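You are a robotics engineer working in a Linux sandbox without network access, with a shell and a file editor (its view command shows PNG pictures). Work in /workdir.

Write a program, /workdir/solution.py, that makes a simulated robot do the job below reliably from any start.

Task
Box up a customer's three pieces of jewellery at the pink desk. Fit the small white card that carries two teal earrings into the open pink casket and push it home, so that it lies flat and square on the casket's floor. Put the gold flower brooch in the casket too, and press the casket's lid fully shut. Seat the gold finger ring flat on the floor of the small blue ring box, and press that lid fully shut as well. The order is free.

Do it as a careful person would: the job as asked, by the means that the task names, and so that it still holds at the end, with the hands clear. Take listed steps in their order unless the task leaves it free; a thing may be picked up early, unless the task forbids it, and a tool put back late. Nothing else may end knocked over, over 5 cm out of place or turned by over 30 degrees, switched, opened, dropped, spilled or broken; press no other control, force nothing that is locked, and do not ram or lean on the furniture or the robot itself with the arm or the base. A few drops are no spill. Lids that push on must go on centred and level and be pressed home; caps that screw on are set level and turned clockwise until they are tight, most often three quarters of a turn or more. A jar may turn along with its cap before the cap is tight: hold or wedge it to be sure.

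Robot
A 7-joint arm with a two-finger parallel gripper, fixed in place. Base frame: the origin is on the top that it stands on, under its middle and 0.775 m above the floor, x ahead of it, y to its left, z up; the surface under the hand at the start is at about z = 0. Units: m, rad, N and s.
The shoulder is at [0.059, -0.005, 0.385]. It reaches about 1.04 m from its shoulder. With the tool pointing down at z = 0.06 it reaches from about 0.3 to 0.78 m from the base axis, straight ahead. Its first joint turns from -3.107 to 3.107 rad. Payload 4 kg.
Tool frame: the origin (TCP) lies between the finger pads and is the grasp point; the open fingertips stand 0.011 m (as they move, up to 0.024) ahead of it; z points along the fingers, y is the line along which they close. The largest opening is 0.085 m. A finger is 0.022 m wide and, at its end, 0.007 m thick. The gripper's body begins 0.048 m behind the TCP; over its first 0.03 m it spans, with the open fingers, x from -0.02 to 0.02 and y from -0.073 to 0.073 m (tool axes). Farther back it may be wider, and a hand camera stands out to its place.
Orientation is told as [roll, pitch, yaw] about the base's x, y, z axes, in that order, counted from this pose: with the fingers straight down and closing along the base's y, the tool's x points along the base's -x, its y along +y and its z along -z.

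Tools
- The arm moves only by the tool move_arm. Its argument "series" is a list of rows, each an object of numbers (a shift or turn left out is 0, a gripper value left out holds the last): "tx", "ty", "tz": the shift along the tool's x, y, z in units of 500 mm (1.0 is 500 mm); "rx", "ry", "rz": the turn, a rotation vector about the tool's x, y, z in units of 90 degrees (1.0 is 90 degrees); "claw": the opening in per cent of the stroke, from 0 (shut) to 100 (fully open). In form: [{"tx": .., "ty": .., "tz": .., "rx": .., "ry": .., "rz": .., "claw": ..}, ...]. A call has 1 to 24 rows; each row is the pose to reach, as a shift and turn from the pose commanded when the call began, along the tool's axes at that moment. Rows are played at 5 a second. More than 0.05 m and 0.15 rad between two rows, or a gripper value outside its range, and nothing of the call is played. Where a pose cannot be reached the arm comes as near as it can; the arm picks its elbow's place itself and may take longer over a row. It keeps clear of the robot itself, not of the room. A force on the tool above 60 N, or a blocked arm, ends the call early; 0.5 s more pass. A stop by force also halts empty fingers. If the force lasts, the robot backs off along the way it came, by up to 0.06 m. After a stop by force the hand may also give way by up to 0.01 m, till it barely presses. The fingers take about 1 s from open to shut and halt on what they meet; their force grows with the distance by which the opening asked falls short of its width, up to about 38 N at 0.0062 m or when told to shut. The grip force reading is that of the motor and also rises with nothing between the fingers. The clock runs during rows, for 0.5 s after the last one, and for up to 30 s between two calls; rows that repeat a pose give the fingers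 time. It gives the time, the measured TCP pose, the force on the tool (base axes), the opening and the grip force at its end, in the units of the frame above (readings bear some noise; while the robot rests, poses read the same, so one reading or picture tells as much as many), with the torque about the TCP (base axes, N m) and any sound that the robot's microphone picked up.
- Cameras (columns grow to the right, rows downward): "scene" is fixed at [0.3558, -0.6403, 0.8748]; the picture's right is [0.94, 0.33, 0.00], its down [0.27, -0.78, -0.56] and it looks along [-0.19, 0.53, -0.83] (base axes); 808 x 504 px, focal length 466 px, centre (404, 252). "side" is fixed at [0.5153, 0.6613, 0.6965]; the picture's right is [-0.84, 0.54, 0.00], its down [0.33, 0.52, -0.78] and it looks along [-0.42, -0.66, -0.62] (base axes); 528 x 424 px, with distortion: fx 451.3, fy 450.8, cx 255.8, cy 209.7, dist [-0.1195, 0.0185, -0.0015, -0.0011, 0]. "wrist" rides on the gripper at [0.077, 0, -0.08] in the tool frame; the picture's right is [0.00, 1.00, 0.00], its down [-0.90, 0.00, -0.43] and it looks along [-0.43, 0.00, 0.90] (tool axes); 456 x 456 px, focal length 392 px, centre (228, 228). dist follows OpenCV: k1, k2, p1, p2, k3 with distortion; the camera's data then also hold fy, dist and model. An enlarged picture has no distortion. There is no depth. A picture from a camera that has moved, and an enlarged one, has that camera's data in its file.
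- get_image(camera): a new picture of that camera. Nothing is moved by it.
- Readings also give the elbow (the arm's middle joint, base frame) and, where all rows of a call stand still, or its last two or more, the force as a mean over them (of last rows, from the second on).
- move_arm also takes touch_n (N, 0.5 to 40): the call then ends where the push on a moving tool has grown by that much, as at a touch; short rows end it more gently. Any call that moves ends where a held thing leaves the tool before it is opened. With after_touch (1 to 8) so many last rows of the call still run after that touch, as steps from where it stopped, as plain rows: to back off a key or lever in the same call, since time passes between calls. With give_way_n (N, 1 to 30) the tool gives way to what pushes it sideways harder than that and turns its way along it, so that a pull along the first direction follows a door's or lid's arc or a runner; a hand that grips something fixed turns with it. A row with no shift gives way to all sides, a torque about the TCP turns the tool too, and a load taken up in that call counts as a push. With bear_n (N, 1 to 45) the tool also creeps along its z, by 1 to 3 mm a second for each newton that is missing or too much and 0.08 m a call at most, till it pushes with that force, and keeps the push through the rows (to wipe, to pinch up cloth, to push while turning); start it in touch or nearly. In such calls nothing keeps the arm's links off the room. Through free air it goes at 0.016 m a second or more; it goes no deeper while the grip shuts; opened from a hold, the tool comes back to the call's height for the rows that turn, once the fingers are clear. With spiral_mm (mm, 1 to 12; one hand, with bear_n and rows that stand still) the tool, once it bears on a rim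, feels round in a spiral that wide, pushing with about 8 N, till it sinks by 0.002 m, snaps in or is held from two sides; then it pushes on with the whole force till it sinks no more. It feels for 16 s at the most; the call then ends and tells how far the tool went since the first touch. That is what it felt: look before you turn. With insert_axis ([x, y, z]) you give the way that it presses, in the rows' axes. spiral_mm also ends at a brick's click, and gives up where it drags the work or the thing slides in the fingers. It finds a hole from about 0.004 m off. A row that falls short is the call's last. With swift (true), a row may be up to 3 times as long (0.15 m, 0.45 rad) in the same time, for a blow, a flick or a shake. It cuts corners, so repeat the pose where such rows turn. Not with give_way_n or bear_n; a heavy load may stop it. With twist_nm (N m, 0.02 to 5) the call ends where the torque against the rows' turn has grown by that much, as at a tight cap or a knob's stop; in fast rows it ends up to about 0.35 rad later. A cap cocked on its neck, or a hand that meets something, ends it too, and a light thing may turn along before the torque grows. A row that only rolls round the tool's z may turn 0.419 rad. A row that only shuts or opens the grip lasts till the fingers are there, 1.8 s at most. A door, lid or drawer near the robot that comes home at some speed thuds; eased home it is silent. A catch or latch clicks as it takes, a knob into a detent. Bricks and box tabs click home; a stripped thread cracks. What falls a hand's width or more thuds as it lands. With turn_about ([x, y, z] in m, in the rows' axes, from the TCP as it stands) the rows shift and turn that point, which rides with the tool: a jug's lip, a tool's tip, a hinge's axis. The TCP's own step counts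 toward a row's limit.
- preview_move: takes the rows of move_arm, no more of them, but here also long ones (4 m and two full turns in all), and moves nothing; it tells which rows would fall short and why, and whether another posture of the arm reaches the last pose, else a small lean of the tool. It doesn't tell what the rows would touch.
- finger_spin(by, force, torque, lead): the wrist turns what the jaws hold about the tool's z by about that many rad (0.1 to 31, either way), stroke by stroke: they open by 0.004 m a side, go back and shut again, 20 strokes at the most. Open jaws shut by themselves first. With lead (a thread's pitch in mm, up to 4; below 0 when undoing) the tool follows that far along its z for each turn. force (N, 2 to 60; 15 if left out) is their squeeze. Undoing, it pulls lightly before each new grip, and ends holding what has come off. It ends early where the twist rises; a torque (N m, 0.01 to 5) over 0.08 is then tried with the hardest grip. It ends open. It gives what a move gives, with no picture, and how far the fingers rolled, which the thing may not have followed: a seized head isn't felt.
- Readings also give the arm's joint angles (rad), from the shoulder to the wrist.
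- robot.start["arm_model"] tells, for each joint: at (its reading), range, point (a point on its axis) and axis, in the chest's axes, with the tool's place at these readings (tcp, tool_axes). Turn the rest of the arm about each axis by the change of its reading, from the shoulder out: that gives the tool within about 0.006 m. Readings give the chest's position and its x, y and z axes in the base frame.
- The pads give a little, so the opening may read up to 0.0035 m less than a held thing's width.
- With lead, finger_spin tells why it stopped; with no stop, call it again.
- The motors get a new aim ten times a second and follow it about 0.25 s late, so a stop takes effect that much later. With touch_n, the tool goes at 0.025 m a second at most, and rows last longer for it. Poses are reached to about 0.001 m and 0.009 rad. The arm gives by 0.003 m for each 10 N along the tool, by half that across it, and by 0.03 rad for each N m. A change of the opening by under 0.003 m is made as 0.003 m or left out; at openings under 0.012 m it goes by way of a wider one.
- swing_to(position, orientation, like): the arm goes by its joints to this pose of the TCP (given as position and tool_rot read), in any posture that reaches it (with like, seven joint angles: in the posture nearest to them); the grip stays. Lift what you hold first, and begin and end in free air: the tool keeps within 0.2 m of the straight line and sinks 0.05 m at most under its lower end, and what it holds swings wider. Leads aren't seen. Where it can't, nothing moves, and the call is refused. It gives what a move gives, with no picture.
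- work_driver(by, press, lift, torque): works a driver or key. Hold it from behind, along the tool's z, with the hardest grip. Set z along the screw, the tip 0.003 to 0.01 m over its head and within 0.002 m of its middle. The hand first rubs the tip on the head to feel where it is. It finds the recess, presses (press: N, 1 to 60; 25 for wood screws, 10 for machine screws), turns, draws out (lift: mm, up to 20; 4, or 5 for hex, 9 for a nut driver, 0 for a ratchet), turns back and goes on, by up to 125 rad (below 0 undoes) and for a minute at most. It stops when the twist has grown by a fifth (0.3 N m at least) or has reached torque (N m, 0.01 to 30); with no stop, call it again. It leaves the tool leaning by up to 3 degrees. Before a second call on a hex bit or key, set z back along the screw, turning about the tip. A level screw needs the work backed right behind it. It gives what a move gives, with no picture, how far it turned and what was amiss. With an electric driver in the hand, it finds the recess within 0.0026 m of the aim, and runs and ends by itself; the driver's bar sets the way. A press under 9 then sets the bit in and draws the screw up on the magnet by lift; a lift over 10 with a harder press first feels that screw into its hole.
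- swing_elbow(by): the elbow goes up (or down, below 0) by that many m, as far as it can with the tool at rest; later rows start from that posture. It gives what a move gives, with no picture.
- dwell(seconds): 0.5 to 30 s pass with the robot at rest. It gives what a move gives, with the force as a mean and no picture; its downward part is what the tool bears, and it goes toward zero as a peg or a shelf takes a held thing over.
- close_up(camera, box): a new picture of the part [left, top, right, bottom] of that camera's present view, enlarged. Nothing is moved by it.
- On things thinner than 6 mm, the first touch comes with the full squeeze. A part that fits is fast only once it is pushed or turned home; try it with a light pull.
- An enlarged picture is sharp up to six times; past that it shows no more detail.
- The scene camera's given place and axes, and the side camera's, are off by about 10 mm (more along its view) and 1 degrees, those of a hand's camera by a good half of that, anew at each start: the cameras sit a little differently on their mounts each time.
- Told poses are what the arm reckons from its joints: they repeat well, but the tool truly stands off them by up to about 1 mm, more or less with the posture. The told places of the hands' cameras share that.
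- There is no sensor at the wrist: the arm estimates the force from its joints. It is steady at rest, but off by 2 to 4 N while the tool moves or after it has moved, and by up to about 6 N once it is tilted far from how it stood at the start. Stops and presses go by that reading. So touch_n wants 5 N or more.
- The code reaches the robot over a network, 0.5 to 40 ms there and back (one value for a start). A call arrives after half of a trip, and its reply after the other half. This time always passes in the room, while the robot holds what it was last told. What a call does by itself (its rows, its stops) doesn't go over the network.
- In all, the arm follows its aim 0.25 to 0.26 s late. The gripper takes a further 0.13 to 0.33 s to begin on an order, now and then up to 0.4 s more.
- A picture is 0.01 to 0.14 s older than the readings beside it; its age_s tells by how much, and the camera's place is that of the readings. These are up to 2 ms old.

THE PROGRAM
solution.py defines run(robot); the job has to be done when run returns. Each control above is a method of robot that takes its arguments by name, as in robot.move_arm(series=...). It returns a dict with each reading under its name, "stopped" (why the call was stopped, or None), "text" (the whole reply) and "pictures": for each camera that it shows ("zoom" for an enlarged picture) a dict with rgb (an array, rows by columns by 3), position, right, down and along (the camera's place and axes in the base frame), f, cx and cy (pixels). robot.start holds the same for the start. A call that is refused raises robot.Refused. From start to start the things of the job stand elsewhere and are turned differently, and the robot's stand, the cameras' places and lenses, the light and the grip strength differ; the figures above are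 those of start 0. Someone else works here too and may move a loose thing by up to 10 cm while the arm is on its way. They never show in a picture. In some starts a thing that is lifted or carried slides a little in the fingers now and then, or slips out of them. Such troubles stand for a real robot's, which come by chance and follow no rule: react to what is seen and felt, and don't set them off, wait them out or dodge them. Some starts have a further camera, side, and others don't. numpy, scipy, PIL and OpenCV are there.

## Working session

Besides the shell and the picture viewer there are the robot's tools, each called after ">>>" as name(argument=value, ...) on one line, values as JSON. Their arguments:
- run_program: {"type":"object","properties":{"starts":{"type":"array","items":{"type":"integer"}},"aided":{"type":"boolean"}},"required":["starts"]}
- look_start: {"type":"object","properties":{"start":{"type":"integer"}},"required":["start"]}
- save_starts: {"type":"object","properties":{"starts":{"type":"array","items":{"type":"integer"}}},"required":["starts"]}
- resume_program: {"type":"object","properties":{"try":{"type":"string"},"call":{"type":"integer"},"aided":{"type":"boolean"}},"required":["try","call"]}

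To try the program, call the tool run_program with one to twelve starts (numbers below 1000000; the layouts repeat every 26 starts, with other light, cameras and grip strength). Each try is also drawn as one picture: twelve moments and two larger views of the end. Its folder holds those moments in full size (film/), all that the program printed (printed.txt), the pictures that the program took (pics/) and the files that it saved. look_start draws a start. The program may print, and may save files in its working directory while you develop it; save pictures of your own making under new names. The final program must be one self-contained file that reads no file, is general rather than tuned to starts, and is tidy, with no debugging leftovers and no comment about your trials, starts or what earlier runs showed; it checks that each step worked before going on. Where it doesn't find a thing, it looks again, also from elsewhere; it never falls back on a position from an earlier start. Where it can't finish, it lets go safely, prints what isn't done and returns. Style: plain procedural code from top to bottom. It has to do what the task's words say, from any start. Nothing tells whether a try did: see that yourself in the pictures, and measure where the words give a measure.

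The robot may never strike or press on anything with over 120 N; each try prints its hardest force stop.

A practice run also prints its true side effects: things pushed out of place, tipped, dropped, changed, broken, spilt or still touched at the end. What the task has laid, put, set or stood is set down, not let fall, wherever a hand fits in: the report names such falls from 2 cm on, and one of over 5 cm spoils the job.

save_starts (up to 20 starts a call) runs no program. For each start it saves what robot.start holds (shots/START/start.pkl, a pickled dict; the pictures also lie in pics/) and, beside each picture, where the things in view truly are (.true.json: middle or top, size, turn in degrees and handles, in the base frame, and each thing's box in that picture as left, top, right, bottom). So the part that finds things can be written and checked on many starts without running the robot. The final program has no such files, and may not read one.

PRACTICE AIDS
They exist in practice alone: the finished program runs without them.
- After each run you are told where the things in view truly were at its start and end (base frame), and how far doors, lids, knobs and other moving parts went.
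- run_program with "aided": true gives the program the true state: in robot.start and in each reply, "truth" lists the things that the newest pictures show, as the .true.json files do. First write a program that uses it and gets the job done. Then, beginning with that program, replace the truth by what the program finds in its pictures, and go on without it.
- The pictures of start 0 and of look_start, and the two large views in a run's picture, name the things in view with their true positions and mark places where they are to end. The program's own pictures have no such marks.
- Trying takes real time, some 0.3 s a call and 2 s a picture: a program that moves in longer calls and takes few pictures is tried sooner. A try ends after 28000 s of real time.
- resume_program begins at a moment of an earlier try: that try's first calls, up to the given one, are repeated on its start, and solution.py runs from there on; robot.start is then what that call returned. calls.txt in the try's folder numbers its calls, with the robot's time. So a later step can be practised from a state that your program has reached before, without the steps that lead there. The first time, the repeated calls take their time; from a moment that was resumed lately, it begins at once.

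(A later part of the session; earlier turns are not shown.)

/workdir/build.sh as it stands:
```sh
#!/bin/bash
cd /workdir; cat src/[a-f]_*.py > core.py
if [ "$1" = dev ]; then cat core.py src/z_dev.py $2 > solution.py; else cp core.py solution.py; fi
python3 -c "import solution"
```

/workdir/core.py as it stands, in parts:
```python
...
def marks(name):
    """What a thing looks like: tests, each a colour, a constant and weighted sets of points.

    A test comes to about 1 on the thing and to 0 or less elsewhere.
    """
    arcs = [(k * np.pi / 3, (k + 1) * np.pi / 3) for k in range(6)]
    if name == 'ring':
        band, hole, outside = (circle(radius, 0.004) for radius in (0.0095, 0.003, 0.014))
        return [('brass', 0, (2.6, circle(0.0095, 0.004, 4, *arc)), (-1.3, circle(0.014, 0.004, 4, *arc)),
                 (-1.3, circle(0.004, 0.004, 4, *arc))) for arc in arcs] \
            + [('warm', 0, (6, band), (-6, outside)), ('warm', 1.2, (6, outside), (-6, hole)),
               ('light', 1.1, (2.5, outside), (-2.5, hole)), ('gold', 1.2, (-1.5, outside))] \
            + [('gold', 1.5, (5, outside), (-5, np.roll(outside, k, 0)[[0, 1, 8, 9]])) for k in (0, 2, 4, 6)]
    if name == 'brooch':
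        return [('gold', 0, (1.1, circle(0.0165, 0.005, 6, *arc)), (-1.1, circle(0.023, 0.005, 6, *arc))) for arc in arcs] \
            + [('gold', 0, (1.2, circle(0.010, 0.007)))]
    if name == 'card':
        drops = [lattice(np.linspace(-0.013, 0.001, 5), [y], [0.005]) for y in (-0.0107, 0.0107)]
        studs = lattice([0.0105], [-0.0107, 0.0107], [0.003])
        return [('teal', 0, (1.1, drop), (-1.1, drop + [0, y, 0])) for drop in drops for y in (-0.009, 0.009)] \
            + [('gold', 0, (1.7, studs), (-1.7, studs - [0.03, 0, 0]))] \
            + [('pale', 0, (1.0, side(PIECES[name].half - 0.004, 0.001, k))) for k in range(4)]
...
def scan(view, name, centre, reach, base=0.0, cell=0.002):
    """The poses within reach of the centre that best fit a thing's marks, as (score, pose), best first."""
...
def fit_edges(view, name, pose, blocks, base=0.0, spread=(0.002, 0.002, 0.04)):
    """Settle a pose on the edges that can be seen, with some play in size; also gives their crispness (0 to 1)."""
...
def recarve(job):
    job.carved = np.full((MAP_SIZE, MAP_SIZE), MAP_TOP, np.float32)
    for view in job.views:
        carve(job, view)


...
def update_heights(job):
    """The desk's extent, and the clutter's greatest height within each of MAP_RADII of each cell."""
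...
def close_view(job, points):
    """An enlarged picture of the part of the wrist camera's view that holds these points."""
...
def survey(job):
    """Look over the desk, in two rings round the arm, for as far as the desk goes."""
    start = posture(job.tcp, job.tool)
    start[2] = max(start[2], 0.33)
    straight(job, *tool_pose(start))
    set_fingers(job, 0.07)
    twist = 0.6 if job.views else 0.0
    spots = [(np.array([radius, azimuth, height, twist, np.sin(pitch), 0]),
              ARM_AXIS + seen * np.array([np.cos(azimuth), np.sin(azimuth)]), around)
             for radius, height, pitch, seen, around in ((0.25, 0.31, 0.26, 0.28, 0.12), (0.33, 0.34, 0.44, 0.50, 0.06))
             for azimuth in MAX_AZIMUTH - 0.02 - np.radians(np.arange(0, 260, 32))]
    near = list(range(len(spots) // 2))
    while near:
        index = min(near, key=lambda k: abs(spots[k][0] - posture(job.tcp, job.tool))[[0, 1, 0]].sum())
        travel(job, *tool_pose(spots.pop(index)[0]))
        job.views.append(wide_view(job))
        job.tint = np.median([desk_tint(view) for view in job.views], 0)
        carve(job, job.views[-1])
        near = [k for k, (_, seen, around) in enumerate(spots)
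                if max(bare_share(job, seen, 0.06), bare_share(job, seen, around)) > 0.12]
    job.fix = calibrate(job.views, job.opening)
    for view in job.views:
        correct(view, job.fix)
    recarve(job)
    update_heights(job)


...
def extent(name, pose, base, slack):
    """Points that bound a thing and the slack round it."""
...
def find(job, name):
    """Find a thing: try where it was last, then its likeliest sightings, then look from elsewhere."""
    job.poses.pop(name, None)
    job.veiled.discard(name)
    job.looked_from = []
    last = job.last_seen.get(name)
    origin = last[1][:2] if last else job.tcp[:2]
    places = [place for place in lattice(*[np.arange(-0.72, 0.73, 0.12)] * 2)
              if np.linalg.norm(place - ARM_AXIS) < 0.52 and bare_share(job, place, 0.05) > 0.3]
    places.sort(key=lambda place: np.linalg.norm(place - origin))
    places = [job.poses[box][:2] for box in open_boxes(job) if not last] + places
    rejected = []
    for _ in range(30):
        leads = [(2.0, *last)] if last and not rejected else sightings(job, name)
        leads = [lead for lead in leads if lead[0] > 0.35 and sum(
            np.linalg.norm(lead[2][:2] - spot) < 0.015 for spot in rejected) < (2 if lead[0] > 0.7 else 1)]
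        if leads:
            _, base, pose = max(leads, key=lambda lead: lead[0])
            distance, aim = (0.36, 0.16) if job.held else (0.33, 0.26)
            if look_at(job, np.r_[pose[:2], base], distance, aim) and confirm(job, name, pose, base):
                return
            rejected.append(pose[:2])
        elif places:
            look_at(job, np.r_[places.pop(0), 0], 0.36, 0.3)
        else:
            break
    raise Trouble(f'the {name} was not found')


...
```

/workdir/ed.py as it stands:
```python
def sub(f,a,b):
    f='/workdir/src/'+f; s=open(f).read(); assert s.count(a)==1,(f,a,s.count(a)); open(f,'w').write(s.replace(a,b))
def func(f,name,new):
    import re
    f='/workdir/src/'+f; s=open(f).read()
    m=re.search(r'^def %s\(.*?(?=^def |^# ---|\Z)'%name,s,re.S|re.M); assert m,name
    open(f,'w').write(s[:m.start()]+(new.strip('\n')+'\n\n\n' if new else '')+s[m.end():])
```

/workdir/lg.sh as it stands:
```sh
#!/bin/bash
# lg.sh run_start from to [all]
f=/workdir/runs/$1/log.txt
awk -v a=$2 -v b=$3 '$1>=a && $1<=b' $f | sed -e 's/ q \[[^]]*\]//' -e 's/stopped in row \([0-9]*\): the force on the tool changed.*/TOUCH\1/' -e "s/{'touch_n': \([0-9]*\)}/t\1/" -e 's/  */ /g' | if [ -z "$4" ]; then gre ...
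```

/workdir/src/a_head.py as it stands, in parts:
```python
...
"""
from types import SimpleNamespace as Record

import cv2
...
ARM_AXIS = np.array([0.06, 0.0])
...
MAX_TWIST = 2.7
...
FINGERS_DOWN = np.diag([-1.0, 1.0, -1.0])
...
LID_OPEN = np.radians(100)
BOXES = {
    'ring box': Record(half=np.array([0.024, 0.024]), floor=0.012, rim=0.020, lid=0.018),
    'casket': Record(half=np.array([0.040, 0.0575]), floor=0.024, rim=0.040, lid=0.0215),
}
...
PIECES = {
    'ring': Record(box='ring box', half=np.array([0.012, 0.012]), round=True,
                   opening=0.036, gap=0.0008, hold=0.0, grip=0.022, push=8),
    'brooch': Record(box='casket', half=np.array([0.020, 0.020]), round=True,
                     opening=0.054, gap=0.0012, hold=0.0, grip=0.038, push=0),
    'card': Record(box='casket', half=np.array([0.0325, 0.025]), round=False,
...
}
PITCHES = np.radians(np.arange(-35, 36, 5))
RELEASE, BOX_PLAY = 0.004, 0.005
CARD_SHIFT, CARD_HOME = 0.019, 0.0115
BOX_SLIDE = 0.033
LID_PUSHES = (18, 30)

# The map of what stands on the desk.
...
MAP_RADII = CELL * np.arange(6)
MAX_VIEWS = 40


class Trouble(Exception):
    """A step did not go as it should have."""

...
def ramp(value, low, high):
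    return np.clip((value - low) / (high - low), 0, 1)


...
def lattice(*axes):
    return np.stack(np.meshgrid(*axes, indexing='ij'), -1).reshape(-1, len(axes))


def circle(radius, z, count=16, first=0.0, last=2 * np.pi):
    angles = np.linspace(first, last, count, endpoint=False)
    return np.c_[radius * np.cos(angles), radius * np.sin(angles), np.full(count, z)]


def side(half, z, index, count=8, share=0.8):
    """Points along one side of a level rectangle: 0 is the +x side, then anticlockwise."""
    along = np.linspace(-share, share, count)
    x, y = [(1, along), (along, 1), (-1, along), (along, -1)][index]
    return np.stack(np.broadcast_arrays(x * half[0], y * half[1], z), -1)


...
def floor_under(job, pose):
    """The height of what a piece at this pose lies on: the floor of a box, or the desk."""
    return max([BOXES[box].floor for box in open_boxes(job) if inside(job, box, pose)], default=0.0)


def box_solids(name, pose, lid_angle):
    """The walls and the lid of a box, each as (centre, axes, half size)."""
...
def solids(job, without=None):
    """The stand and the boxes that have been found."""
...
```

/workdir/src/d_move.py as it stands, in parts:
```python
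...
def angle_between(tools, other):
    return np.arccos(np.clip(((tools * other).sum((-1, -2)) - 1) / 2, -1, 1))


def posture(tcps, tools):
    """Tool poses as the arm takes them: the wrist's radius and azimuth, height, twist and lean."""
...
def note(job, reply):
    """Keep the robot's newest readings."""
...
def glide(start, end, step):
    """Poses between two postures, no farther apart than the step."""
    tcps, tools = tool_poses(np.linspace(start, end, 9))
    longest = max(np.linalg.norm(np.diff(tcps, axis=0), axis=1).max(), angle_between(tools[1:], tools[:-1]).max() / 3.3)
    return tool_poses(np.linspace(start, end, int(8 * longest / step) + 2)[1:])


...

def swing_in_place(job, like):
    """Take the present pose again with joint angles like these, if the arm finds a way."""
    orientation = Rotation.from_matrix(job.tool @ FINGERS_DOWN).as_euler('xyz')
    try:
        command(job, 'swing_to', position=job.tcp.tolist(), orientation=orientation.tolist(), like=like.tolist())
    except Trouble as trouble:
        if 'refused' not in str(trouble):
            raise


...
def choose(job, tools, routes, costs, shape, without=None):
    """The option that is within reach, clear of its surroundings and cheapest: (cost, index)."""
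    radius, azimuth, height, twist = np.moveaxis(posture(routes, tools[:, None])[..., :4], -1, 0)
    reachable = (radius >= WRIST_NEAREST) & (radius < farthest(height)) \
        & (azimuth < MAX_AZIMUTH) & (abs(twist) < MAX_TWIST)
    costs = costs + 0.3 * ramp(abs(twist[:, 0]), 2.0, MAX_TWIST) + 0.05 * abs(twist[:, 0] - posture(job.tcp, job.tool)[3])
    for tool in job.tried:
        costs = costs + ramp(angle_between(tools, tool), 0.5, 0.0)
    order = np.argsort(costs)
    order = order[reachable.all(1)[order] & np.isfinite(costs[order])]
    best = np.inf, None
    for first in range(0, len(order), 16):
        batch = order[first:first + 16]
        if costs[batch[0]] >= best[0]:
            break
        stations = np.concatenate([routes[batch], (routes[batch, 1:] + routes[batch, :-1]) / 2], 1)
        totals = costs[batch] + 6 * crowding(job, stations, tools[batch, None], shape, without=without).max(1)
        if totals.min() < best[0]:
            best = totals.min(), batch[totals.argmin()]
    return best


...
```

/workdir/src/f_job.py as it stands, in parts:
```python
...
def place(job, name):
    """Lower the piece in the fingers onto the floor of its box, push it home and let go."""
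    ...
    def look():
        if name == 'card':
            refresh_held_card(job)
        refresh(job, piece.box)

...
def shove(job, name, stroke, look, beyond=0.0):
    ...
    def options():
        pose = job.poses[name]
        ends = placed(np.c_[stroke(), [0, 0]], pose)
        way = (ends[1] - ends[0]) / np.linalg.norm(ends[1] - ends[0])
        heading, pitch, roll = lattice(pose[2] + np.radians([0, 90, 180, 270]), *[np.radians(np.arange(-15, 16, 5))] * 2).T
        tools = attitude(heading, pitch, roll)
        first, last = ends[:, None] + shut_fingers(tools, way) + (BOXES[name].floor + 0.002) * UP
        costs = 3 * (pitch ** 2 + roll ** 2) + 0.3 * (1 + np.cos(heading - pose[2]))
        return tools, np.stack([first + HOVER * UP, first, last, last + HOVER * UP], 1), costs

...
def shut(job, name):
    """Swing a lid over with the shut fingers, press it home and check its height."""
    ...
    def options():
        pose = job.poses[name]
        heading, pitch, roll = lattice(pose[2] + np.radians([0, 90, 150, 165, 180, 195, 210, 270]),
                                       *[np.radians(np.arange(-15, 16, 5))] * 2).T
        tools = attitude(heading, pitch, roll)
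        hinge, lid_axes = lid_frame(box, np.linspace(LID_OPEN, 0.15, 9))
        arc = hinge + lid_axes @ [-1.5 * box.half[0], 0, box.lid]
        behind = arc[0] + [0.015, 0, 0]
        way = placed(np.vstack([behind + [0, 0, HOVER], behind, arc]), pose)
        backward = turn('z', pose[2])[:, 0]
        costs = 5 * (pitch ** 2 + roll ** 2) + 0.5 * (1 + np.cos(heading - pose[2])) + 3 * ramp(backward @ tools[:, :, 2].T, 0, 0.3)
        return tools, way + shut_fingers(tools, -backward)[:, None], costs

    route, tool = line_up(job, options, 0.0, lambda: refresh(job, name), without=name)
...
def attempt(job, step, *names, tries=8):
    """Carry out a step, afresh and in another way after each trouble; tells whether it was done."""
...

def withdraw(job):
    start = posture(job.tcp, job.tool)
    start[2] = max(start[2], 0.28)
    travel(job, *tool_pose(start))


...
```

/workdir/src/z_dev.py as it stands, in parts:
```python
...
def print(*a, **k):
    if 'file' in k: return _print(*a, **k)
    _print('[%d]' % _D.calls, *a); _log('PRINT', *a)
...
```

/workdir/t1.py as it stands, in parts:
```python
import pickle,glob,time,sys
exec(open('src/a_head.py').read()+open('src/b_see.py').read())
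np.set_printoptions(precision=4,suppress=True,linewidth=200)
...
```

View /workdir/v/a.png

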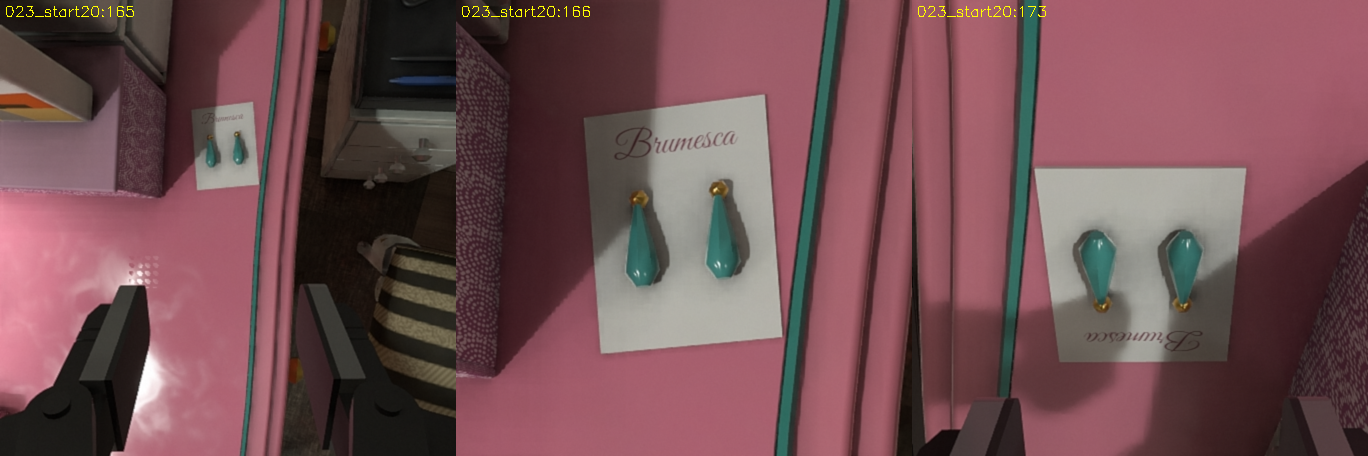

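```bash
cd /workdir; ./lg.sh 023_start22 126 165 a | cut -c1-170; grep -n "casket" runs/023_start19/log.txt | grep err | awk '{print $1,$3,$4,$(NF-4),$(NF-3),$(NF-2),$(NF-1),$NF}' | head -40
```

```text
126 185.8 move 1 [ 0.1307 -0.2676 0.051 ] w 0.0 F [2.2 2.6 2.5] 
127 187.7 move 7 [ 0.1314 -0.2676 0.116 ] w 0.0 F [2. 1. 2.1] 
127 187.7 >> lies_well brooch
128 187.7 scan brooch score 0.99 [ 0.1362 -0.2343 0. ] err [ 1.2 -0.3 -157. ] z0.029
129 187.7 edges casket crisp 0.68 moved [-0.1 0.3 -0.1] err [ 0.1 -0.5 -0.3] z0.024
129 187.7 >> pick card
129 187.7 choose 0.63 own 0.58 crowd [0. 0.] head 184 pitch -15 roll -2 r 0.252 az -124 tw -53
130 187.7 preview every row is in reach
131 189.1 move 3 [ 0.1304 -0.2669 0.2198] w 0.0 F [ 2.3 -0.2 1. ] 
132 191.1 move 7 [-0.053 -0.2037 0.2195] w 0.0 F [-0.2 2.8 1.9] 
133 193.6 move 9 [-0.0186 -0.1947 0.092 ] w 0.0 F [0.4 1.2 1.7] 
134 195.1 move 1 [-0.0186 -0.1948 0.0921] w 0.0444 F [0.4 1.1 1.6] 
135 195.1 scan card score 1.05 [ 0.0044 -0.1894 0.0873] err [-0.6 -0.4 2. ] z0.005
135 195.1 edges card crisp 0.94 moved [ 0.5 -0.2 -2.2] err [-0.1 -0.6 -0.2] z0.005
136 195.9 move 1 [-0.0184 -0.1947 0.0912] w 0.0448 F [0.5 2.2 1.4] 
137 198.8 move 12 t8 [-0.004 -0.1915 0.0375] w 0.0444 F [1.1 0.7 0.6] 
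138 200.2 move 16 t6 [-0.0041 -0.1916 0.0377] w 0.0444 F [1.1 0.8 0.7] 
138 200.2 PRINT pack: the fingers met something over the card
138 200.2 >> back_off
139 201.8 move 5 t15 [-0.0048 -0.1919 0.0574] w 0.0448 F [0.9 0.3 0.9] 
140 204.3 move 6 t15 [-0.0172 -0.1944 0.1059] w 0.0448 F [0.3 0.1 0.2] 
140 204.3 >> find casket
140 204.3 choose 0.05 own 0.00 crowd [0.] head 210 pitch 15 roll -0 r 0.276 az -48 tw -102
141 205.6 move 4 [-0.0479 -0.2009 0.2195] w 0.0448 F [2.4 1.3 0.7] 
142 207.9 move 8 [ 0.1771 -0.2436 0.2333] w 0.0444 F [2.3 0.5 1.6] 
143 208.6 move 1 [ 0.1767 -0.2436 0.2332] w 0.0444 F [-0.1 2.1 2.3] 
145 208.6 scan casket score 1.47 [ 0.1301 -0.2695 0. ] err [0.1 0.5 0. ] z0.024
145 208.6 edges casket crisp 0.85 moved [ 0.1 -0.5 -0.4] err [ 0.2 -0. -0.4] z0.024
145 208.6 edges casket crisp 0.85 moved [ 0.1 0.4 -0.1] err [ 0.2 -0.1 -0.4] z0.024
145 208.6 >> pick card
145 208.6 choose 1.65 own 1.33 crowd [0. 0.] head 3 pitch 15 roll 2 r 0.251 az -124 tw 127
146 208.6 preview would fall short: row 1 (row 1: joint 4 at its end (1 is at the shoulder); short by 0.232 m and 2.217 rad; no clear posture reaches the last pose from
146 208.6 choose 1.86 own 1.50 crowd [0. 0.] head 4 pitch 20 roll 2 r 0.268 az -129 tw 132
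147 208.6 preview would fall short: row 1 (row 1: joint 4 at its end (1 is at the shoulder); short by 0.238 m and 2.269 rad; no clear posture reaches the last pose from
147 208.6 choose 2.10 own 1.71 crowd [0. 0.] head 4 pitch 25 roll 2 r 0.287 az -133 tw 136
148 208.6 preview would fall short: row 1 (row 1: joint 4 at its end (1 is at the shoulder); short by 0.236 m and 2.251 rad; no clear posture reaches the last pose from
148 208.6 choose 2.14 own 1.78 crowd [0. 0.] head 184 pitch -35 roll -2 r 0.324 az -139 tw -38
149 208.6 preview would fall short: row 1 (row 1: the arm would meet the robot's body; short by 0.011 m and 0.035 rad; no clear posture reaches the last pose from here;
149 208.6 choose 2.18 own 1.50 crowd [0. 0.05] head 183 pitch -35 roll -0 r 0.316 az -141 tw -36
150 208.6 preview would fall short: row 1 (row 1: joint 4 at its end (1 is at the shoulder); short by 0.181 m and 0.611 rad; no clear posture reaches the last pose from
150 208.6 choose 2.19 own 1.65 crowd [0. 0.] head 184 pitch -30 roll -2 r 0.306 az -136 tw -40
151 208.6 preview would fall short: row 1 (row 1: joint 4 at its end (1 is at the shoulder); short by 0.166 m and 0.524 rad; no clear posture reaches the last pose from
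151 208.6 choose 2.27 own 1.56 crowd [0. 0.] head 184 pitch -25 roll -2 r 0.287 az -133 tw -44
152 208.6 preview would fall short: row 1 (row 1: joint 4 at its end (1 is at the shoulder); short by 0.165 m and 0.489 rad; no clear posture reaches the last pose from
152 208.6 choose 2.32 own 2.07 crowd [0. 0.] head 4 pitch 10 roll 5 r 0.249 az -117 tw 120
153 208.6 preview would fall short: row 1 (row 1: joint 4 at its end (1 is at the shoulder); short by 0.226 m and 2.182 rad; another posture of the arm reaches the last
154 214.6 move 24 [-0.0351 -0.2106 0.2208] w 0.0448 F [1.4 2.5 2. ] 
155 216.9 move 9 [-0.0122 -0.1969 0.093 ] w 0.0444 F [1.6 2.2 0.7] 
156 216.9 scan card score 1.09 [ 0.0029 -0.1906 0. ] err [-2.1 -1.6 -3. ] z0.005
156 216.9 edges card crisp 0.97 moved [1.6 0.4 2.9] err [-0.4 -1.2 -0.1] z0.005
157 217.7 move 1 [-0.0129 -0.1988 0.0926] w 0.0448 F [0.3 2.2 2.1] 
158 220.6 move 12 t8 [-0.0039 -0.1938 0.0355] w 0.0444 F [1.1 0.3 1.1] 
159 224.0 move 13 t6 [-0.0013 -0.192 0.0255] w 0.0448 F [0.8 2.8 2.2] TOUCH13
160 224.7 move 1 [-0.0017 -0.1928 0.0277] w 0.0444 F [1.1 1.1 1.3] 
161 226.5 move 1 [-0.0019 -0.1927 0.0286] w 0.03 F [0. 0.3 6.5] 
162 228.4 move 7 [-0.0126 -0.1981 0.0919] w 0.03 F [1.4 2.2 1.2] 
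162 228.4 >> place card
162 228.4 choose 0.63 own 0.60 crowd [0. 0. 0.] head 0 pitch 10 roll 5 r 0.316 az -88 tw 88
163 228.4 preview every row is in reach
164 230.4 move 7 [ 0.1181 -0.2896 0.1182] w 0.03 F [0.5 1.5 1.4] 
165 230.4 edges card crisp 0.94 moved [0.9 1. 0.6] err [-0.4 -0.7 0.1] z0.094
35: 54.4 scan [-0.2 1. 0. ] z0.024
36: 54.4 edges err [-0.3 0.8 -0.2] z0.024
119:110 edges casket err [-0.4 0. 0.1] z0.024
128:118 edges casket [-0.6 -0.2 0. ] z0.024
139:126 edges casket [-0.1 -0.2 0. ] z0.024
147:133 edges casket [ 0. -1.5 -0.2] z0.024
168:149 edges casket err [-0. -0.7 -0.4] z0.024
182:161 edges casket err [0.3 0.4 0.3] z0.024
190:167 edges casket err [0.3 0.4 0.2] z0.024
```

```bash
cd /workdir; cp -r src src_023; cat ed.py; for f in src/[a-f]_*.py; do awk -v f=$f 'length>118{print f":"NR": "length}' $f; done
```

```text
def sub(f,a,b):
    f='/workdir/src/'+f; s=open(f).read(); assert s.count(a)==1,(f,a,s.count(a)); open(f,'w').write(s.replace(a,b))
def func(f,name,new):
    import re
    f='/workdir/src/'+f; s=open(f).read()
    m=re.search(r'^def %s\(.*?(?=^def |^# ---|\Z)'%name,s,re.S|re.M); assert m,name
    open(f,'w').write(s[:m.start()]+(new.strip('\n')+'\n\n\n' if new else '')+s[m.end():])
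src/b_see.py:102: 124
src/d_move.py:138: 120
src/d_move.py:218: 122
src/e_find.py:36: 120
src/f_job.py:166: 123
src/f_job.py:255: 132
```

```bash
cd /workdir; cat > /tmp/e.py <<'EOF'
import sys; sys.path.insert(0,'/workdir')
from ed import *
sub('b_see.py', """        return [('gold', 0, (1.1, circle(0.0165, 0.005, 6, *arc)), (-1.1, circle(0.023, 0.005, 6, *arc))) for arc in arcs] \\
            + [('gold', 0, (1.2, circle(0.010, 0.007)))]
""", """        tests = [('gold', 0, (1.1, circle(0.0165, 0.005, 6, *arc)), (-1.1, circle(0.023, 0.005, 6, *arc)))
                 for arc in arcs]
        return tests + [('gold', 0, (1.2, circle(0.010, 0.007)))]
""")
sub('b_see.py', """        return [('brass', 0, (2.6, circle(0.0095, 0.004, 4, *arc)), (-1.3, circle(0.014, 0.004, 4, *arc)),
                 (-1.3, circle(0.004, 0.004, 4, *arc))) for arc in arcs] \\
            + [('warm', 0, (6, band), (-6, outside)), ('warm', 1.2, (6, outside), (-6, hole)),
               ('light', 1.1, (2.5, outside), (-2.5, hole)), ('gold', 1.2, (-1.5, outside))] \\
            + [('gold', 1.5, (5, outside), (-5, np.roll(outside, k, 0)[[0, 1, 8, 9]])) for k in (0, 2, 4, 6)]
""", """        tests = [('brass', 0, (2.6, circle(0.0095, 0.004, 4, *arc)), (-1.3, circle(0.014, 0.004, 4, *arc)),
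                  (-1.3, circle(0.004, 0.004, 4, *arc))) for arc in arcs]
        tests += [('warm', 0, (6, band), (-6, outside)), ('warm', 1.2, (6, outside), (-6, hole)),
                  ('light', 1.1, (2.5, outside), (-2.5, hole)), ('gold', 1.2, (-1.5, outside))]
        return tests + [('gold', 1.5, (5, outside), (-5, np.roll(outside, k, 0)[[0, 1, 8, 9]])) for k in (0, 2, 4, 6)]
""")
sub('b_see.py', """        return [('teal', 0, (1.1, drop), (-1.1, drop + [0, y, 0])) for drop in drops for y in (-0.009, 0.009)] \\
            + [('gold', 0, (1.7, studs), (-1.7, studs - [0.03, 0, 0]))] \\
            + [('pale', 0, (1.0, side(PIECES[name].half - 0.004, 0.001, k))) for k in range(4)]
""", """        tests = [('teal', 0, (1.1, drop), (-1.1, drop + [0, y, 0])) for drop in drops for y in (-0.009, 0.009)]
        tests.append(('gold', 0, (1.7, studs), (-1.7, studs - [0.03, 0, 0])))
        return tests + [('pale', 0, (1.0, side(PIECES[name].half - 0.004, 0.001, k))) for k in range(4)]
""")
sub('d_move.py', """    longest = max(np.linalg.norm(np.diff(tcps, axis=0), axis=1).max(), angle_between(tools[1:], tools[:-1]).max() / 3.3)
""", """    shifts, turns = np.linalg.norm(np.diff(tcps, axis=0), axis=1), angle_between(tools[1:], tools[:-1])
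    longest = max(shifts.max(), turns.max() / 3.3)
""")
sub('d_move.py', """    costs = costs + 0.3 * ramp(abs(twist[:, 0]), 2.0, MAX_TWIST) + 0.05 * abs(twist[:, 0] - posture(job.tcp, job.tool)[3])
""", """    costs = costs + 0.3 * ramp(abs(twist[:, 0]), 2.0, MAX_TWIST)
    costs = costs + 0.05 * abs(twist[:, 0] - posture(job.tcp, job.tool)[3])
""")
func('d_move.py', 'swing_in_place', '''
def swing_in_place(job, like):
    """Take the present pose again with joint angles like these; the arm stays as it is if it finds no way."""
    orientation = Rotation.from_matrix(job.tool @ FINGERS_DOWN).as_euler('xyz')
    with suppress(job.robot.Refused):
        note(job, job.robot.swing_to(position=job.tcp.tolist(), orientation=orientation.tolist(), like=like.tolist()))
''')
sub('a_head.py', "from types import SimpleNamespace as Record\n", "from contextlib import suppress\nfrom types import SimpleNamespace as Record\n")
sub('a_head.py', "MAX_VIEWS = 40\n", "MAX_VIEWS = 40\n\n# The score from which a thing counts as seen, and from which a sighting is worth a closer look.\nSEEN, LIKELY = 0.65, 0.35\n")
sub('e_find.py', """    spots = [(np.array([radius, azimuth, height, twist, np.sin(pitch), 0]),
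              ARM_AXIS + seen * np.array([np.cos(azimuth), np.sin(azimuth)]), around)
             for radius, height, pitch, seen, around in ((0.25, 0.31, 0.26, 0.28, 0.12), (0.33, 0.34, 0.44, 0.50, 0.06))
""", """    rings = (0.25, 0.31, 0.26, 0.28, 0.12), (0.33, 0.34, 0.44, 0.50, 0.06)
    spots = [(np.array([radius, azimuth, height, twist, np.sin(pitch), 0]),
              ARM_AXIS + seen * np.array([np.cos(azimuth), np.sin(azimuth)]), around)
             for radius, height, pitch, seen, around in rings
""")
func('e_find.py', 'confirm', '''
def settle_box(job, name, view, score, pose):
    """A box's pose by its edges, as (score, pose); where it was last seen wins a near tie with a new place."""
    guesses = [(pose, 0.03)] if score >= SEEN else []
    if name in job.last_seen:
        guesses.append((job.last_seen[name][1], 0.0))
    fits = []
    for guess, handicap in guesses:
        fitted, crisp = fit_edges(view, name, guess, view.blocks + box_solids(name, guess, LID_OPEN))
        fits.append((crisp - handicap, fitted))
    return max(fits, key=lambda fit: fit[0], default=(0.0, pose))


def confirm(job, name, pose, base):
    """Look closely for a thing near a pose from where the camera is, and note where it lies."""
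    slack = 0.045 if name == 'casket' else 0.02
    view = close_view(job, extent(name, pose, base, slack))
    cell = 0.0004 if name in PIECES and PIECES[name].round else 0.001
    score, pose = scan(view, name, pose, slack, base, cell)[0]
    if name in BOXES:
        score, pose = settle_box(job, name, view, score, pose)
    elif floor_under(job, pose) != base:
        base = floor_under(job, pose)
        score, pose = scan(view, name, pose, slack / 2, base, cell)[0]
    if score < SEEN:
        return False
    if name == 'card':
        pose = fit_edges(view, name, pose, view.blocks + solids(job), base)[0]
    job.poses[name] = pose
    job.last_seen[name] = base, pose
    update_heights(job)
    return True
''')
sub('e_find.py', "lead[0] > 0.35 and", "lead[0] > LIKELY and")
sub('f_job.py', """        heading, pitch, roll = lattice(pose[2] + np.radians([0, 90, 180, 270]), *[np.radians(np.arange(-15, 16, 5))] * 2).T
""", """        heading, pitch, roll = lattice(pose[2] + np.radians([0, 90, 180, 270]), LEANS, LEANS).T
""")
sub('f_job.py', """        heading, pitch, roll = lattice(pose[2] + np.radians([0, 90, 150, 165, 180, 195, 210, 270]),
                                       *[np.radians(np.arange(-15, 16, 5))] * 2).T
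""", """        headings = pose[2] + np.radians([0, 90, 150, 165, 180, 195, 210, 270])
        heading, pitch, roll = lattice(headings, LEANS, LEANS).T
""")
sub('f_job.py', """        costs = 5 * (pitch ** 2 + roll ** 2) + 0.5 * (1 + np.cos(heading - pose[2])) + 3 * ramp(backward @ tools[:, :, 2].T, 0, 0.3)
""", """        costs = 5 * (pitch ** 2 + roll ** 2) + 0.5 * (1 + np.cos(heading - pose[2]))
        costs += 3 * ramp(tools[:, :, 2] @ backward, 0, 0.3)
""")
sub('a_head.py', """PITCHES = np.radians(np.arange(-35, 36, 5))
RELEASE, BOX_PLAY = 0.004, 0.005
CARD_SHIFT, CARD_HOME = 0.019, 0.0115
BOX_SLIDE = 0.033
LID_PUSHES = (18, 30)
""", """
# The work.
PITCHES = np.radians(np.arange(-35, 36, 5))  # how the hand may lean to take a piece
LEANS = np.radians(np.arange(-15, 16, 5))    # how it may lean to push something
RELEASE = 0.004                              # how much the fingers open to let go
BOX_PLAY = 0.005                             # how much wider than a piece they may be inside a box
CARD_SHIFT, CARD_HOME = 0.019, 0.0115        # where the card goes in and ends up, from the casket's middle
BOX_SLIDE = 0.033                            # how far the ring box is slid if its lid is over the ring
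LID_PUSHES = (18, 30)                        # N
""")
func('f_job.py', 'run', '''
def new_job(robot):
    """All that is known about the robot and the desk, kept up to date as the job goes on."""
    job = Record(
        robot=robot,
        fix=np.zeros(6),                          # the wrist camera's calibration
        views=[],                                 # the pictures kept for searching
        heights=[],                               # the map of the clutter
        poses={},                                 # the things whose place is known
        last_seen={},                             # for each thing, the level it lay on and its pose
        looked_from=[],                           # where the camera has been in the present search
        veiled=set(),                             # things that can't be seen from the working pose
        lids={name: LID_OPEN for name in BOXES},
        held=None,                                # the piece in the fingers and how it sits there
        laid=set(),                               # the pieces that the hand has laid into their box
        box_slid=False)
    note(job, robot.start)
    recarve(job)
    return job


def run(robot):
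    job = new_job(robot)
    if not attempt(job, survey, tries=2):
        print('Not done: the desk could not be surveyed, so nothing was packed.')
        return
    for box in BOXES:
        attempt(job, find, box, tries=1)
    recarve(job)
    for name in PIECES:
        attempt(job, find, name, tries=1)
    undone = []
    for box in BOXES:
        missing = []
        for name, piece in PIECES.items():
            if piece.box == box and not attempt(job, pack, name):
                missing.append(f'the {name} is not packed')
                if job.held:
                    attempt(job, put_back, tries=2)
        if missing or not attempt(job, shut, box, tries=2):
            undone += missing + [f'the {box} is not shut']
    attempt(job, withdraw, tries=2)
    if undone:
        print('Not done: ' + '; '.join(undone) + '.')
    else:
        print('All three pieces are packed and both lids are shut.')
''')
sub('f_job.py', """def withdraw(job):
""", '''def withdraw(job):
    """Raise the hand clear of everything."""
''')
EOF
python3 /tmp/e.py && ./build.sh dev && for f in src/[a-f]_*.py; do awk -v f=$f 'length>120{print f":"NR": "length}' $f; done; python3 -m pyflakes core.py 2>&1 | head; tail -5 core.py | cat -A | tail -4
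```

```text
python3.13: No module named pyflakes
    else:$
        print('All three pieces are packed and both lids are shut.')$
$
$
```

```bash
cd /workdir; python3 - <<'EOF'
s=open('src/f_job.py').read(); open('src/f_job.py','w').write(s.rstrip('\n')+'\n')
EOF
./build.sh dev
```

```text
(no output)
```

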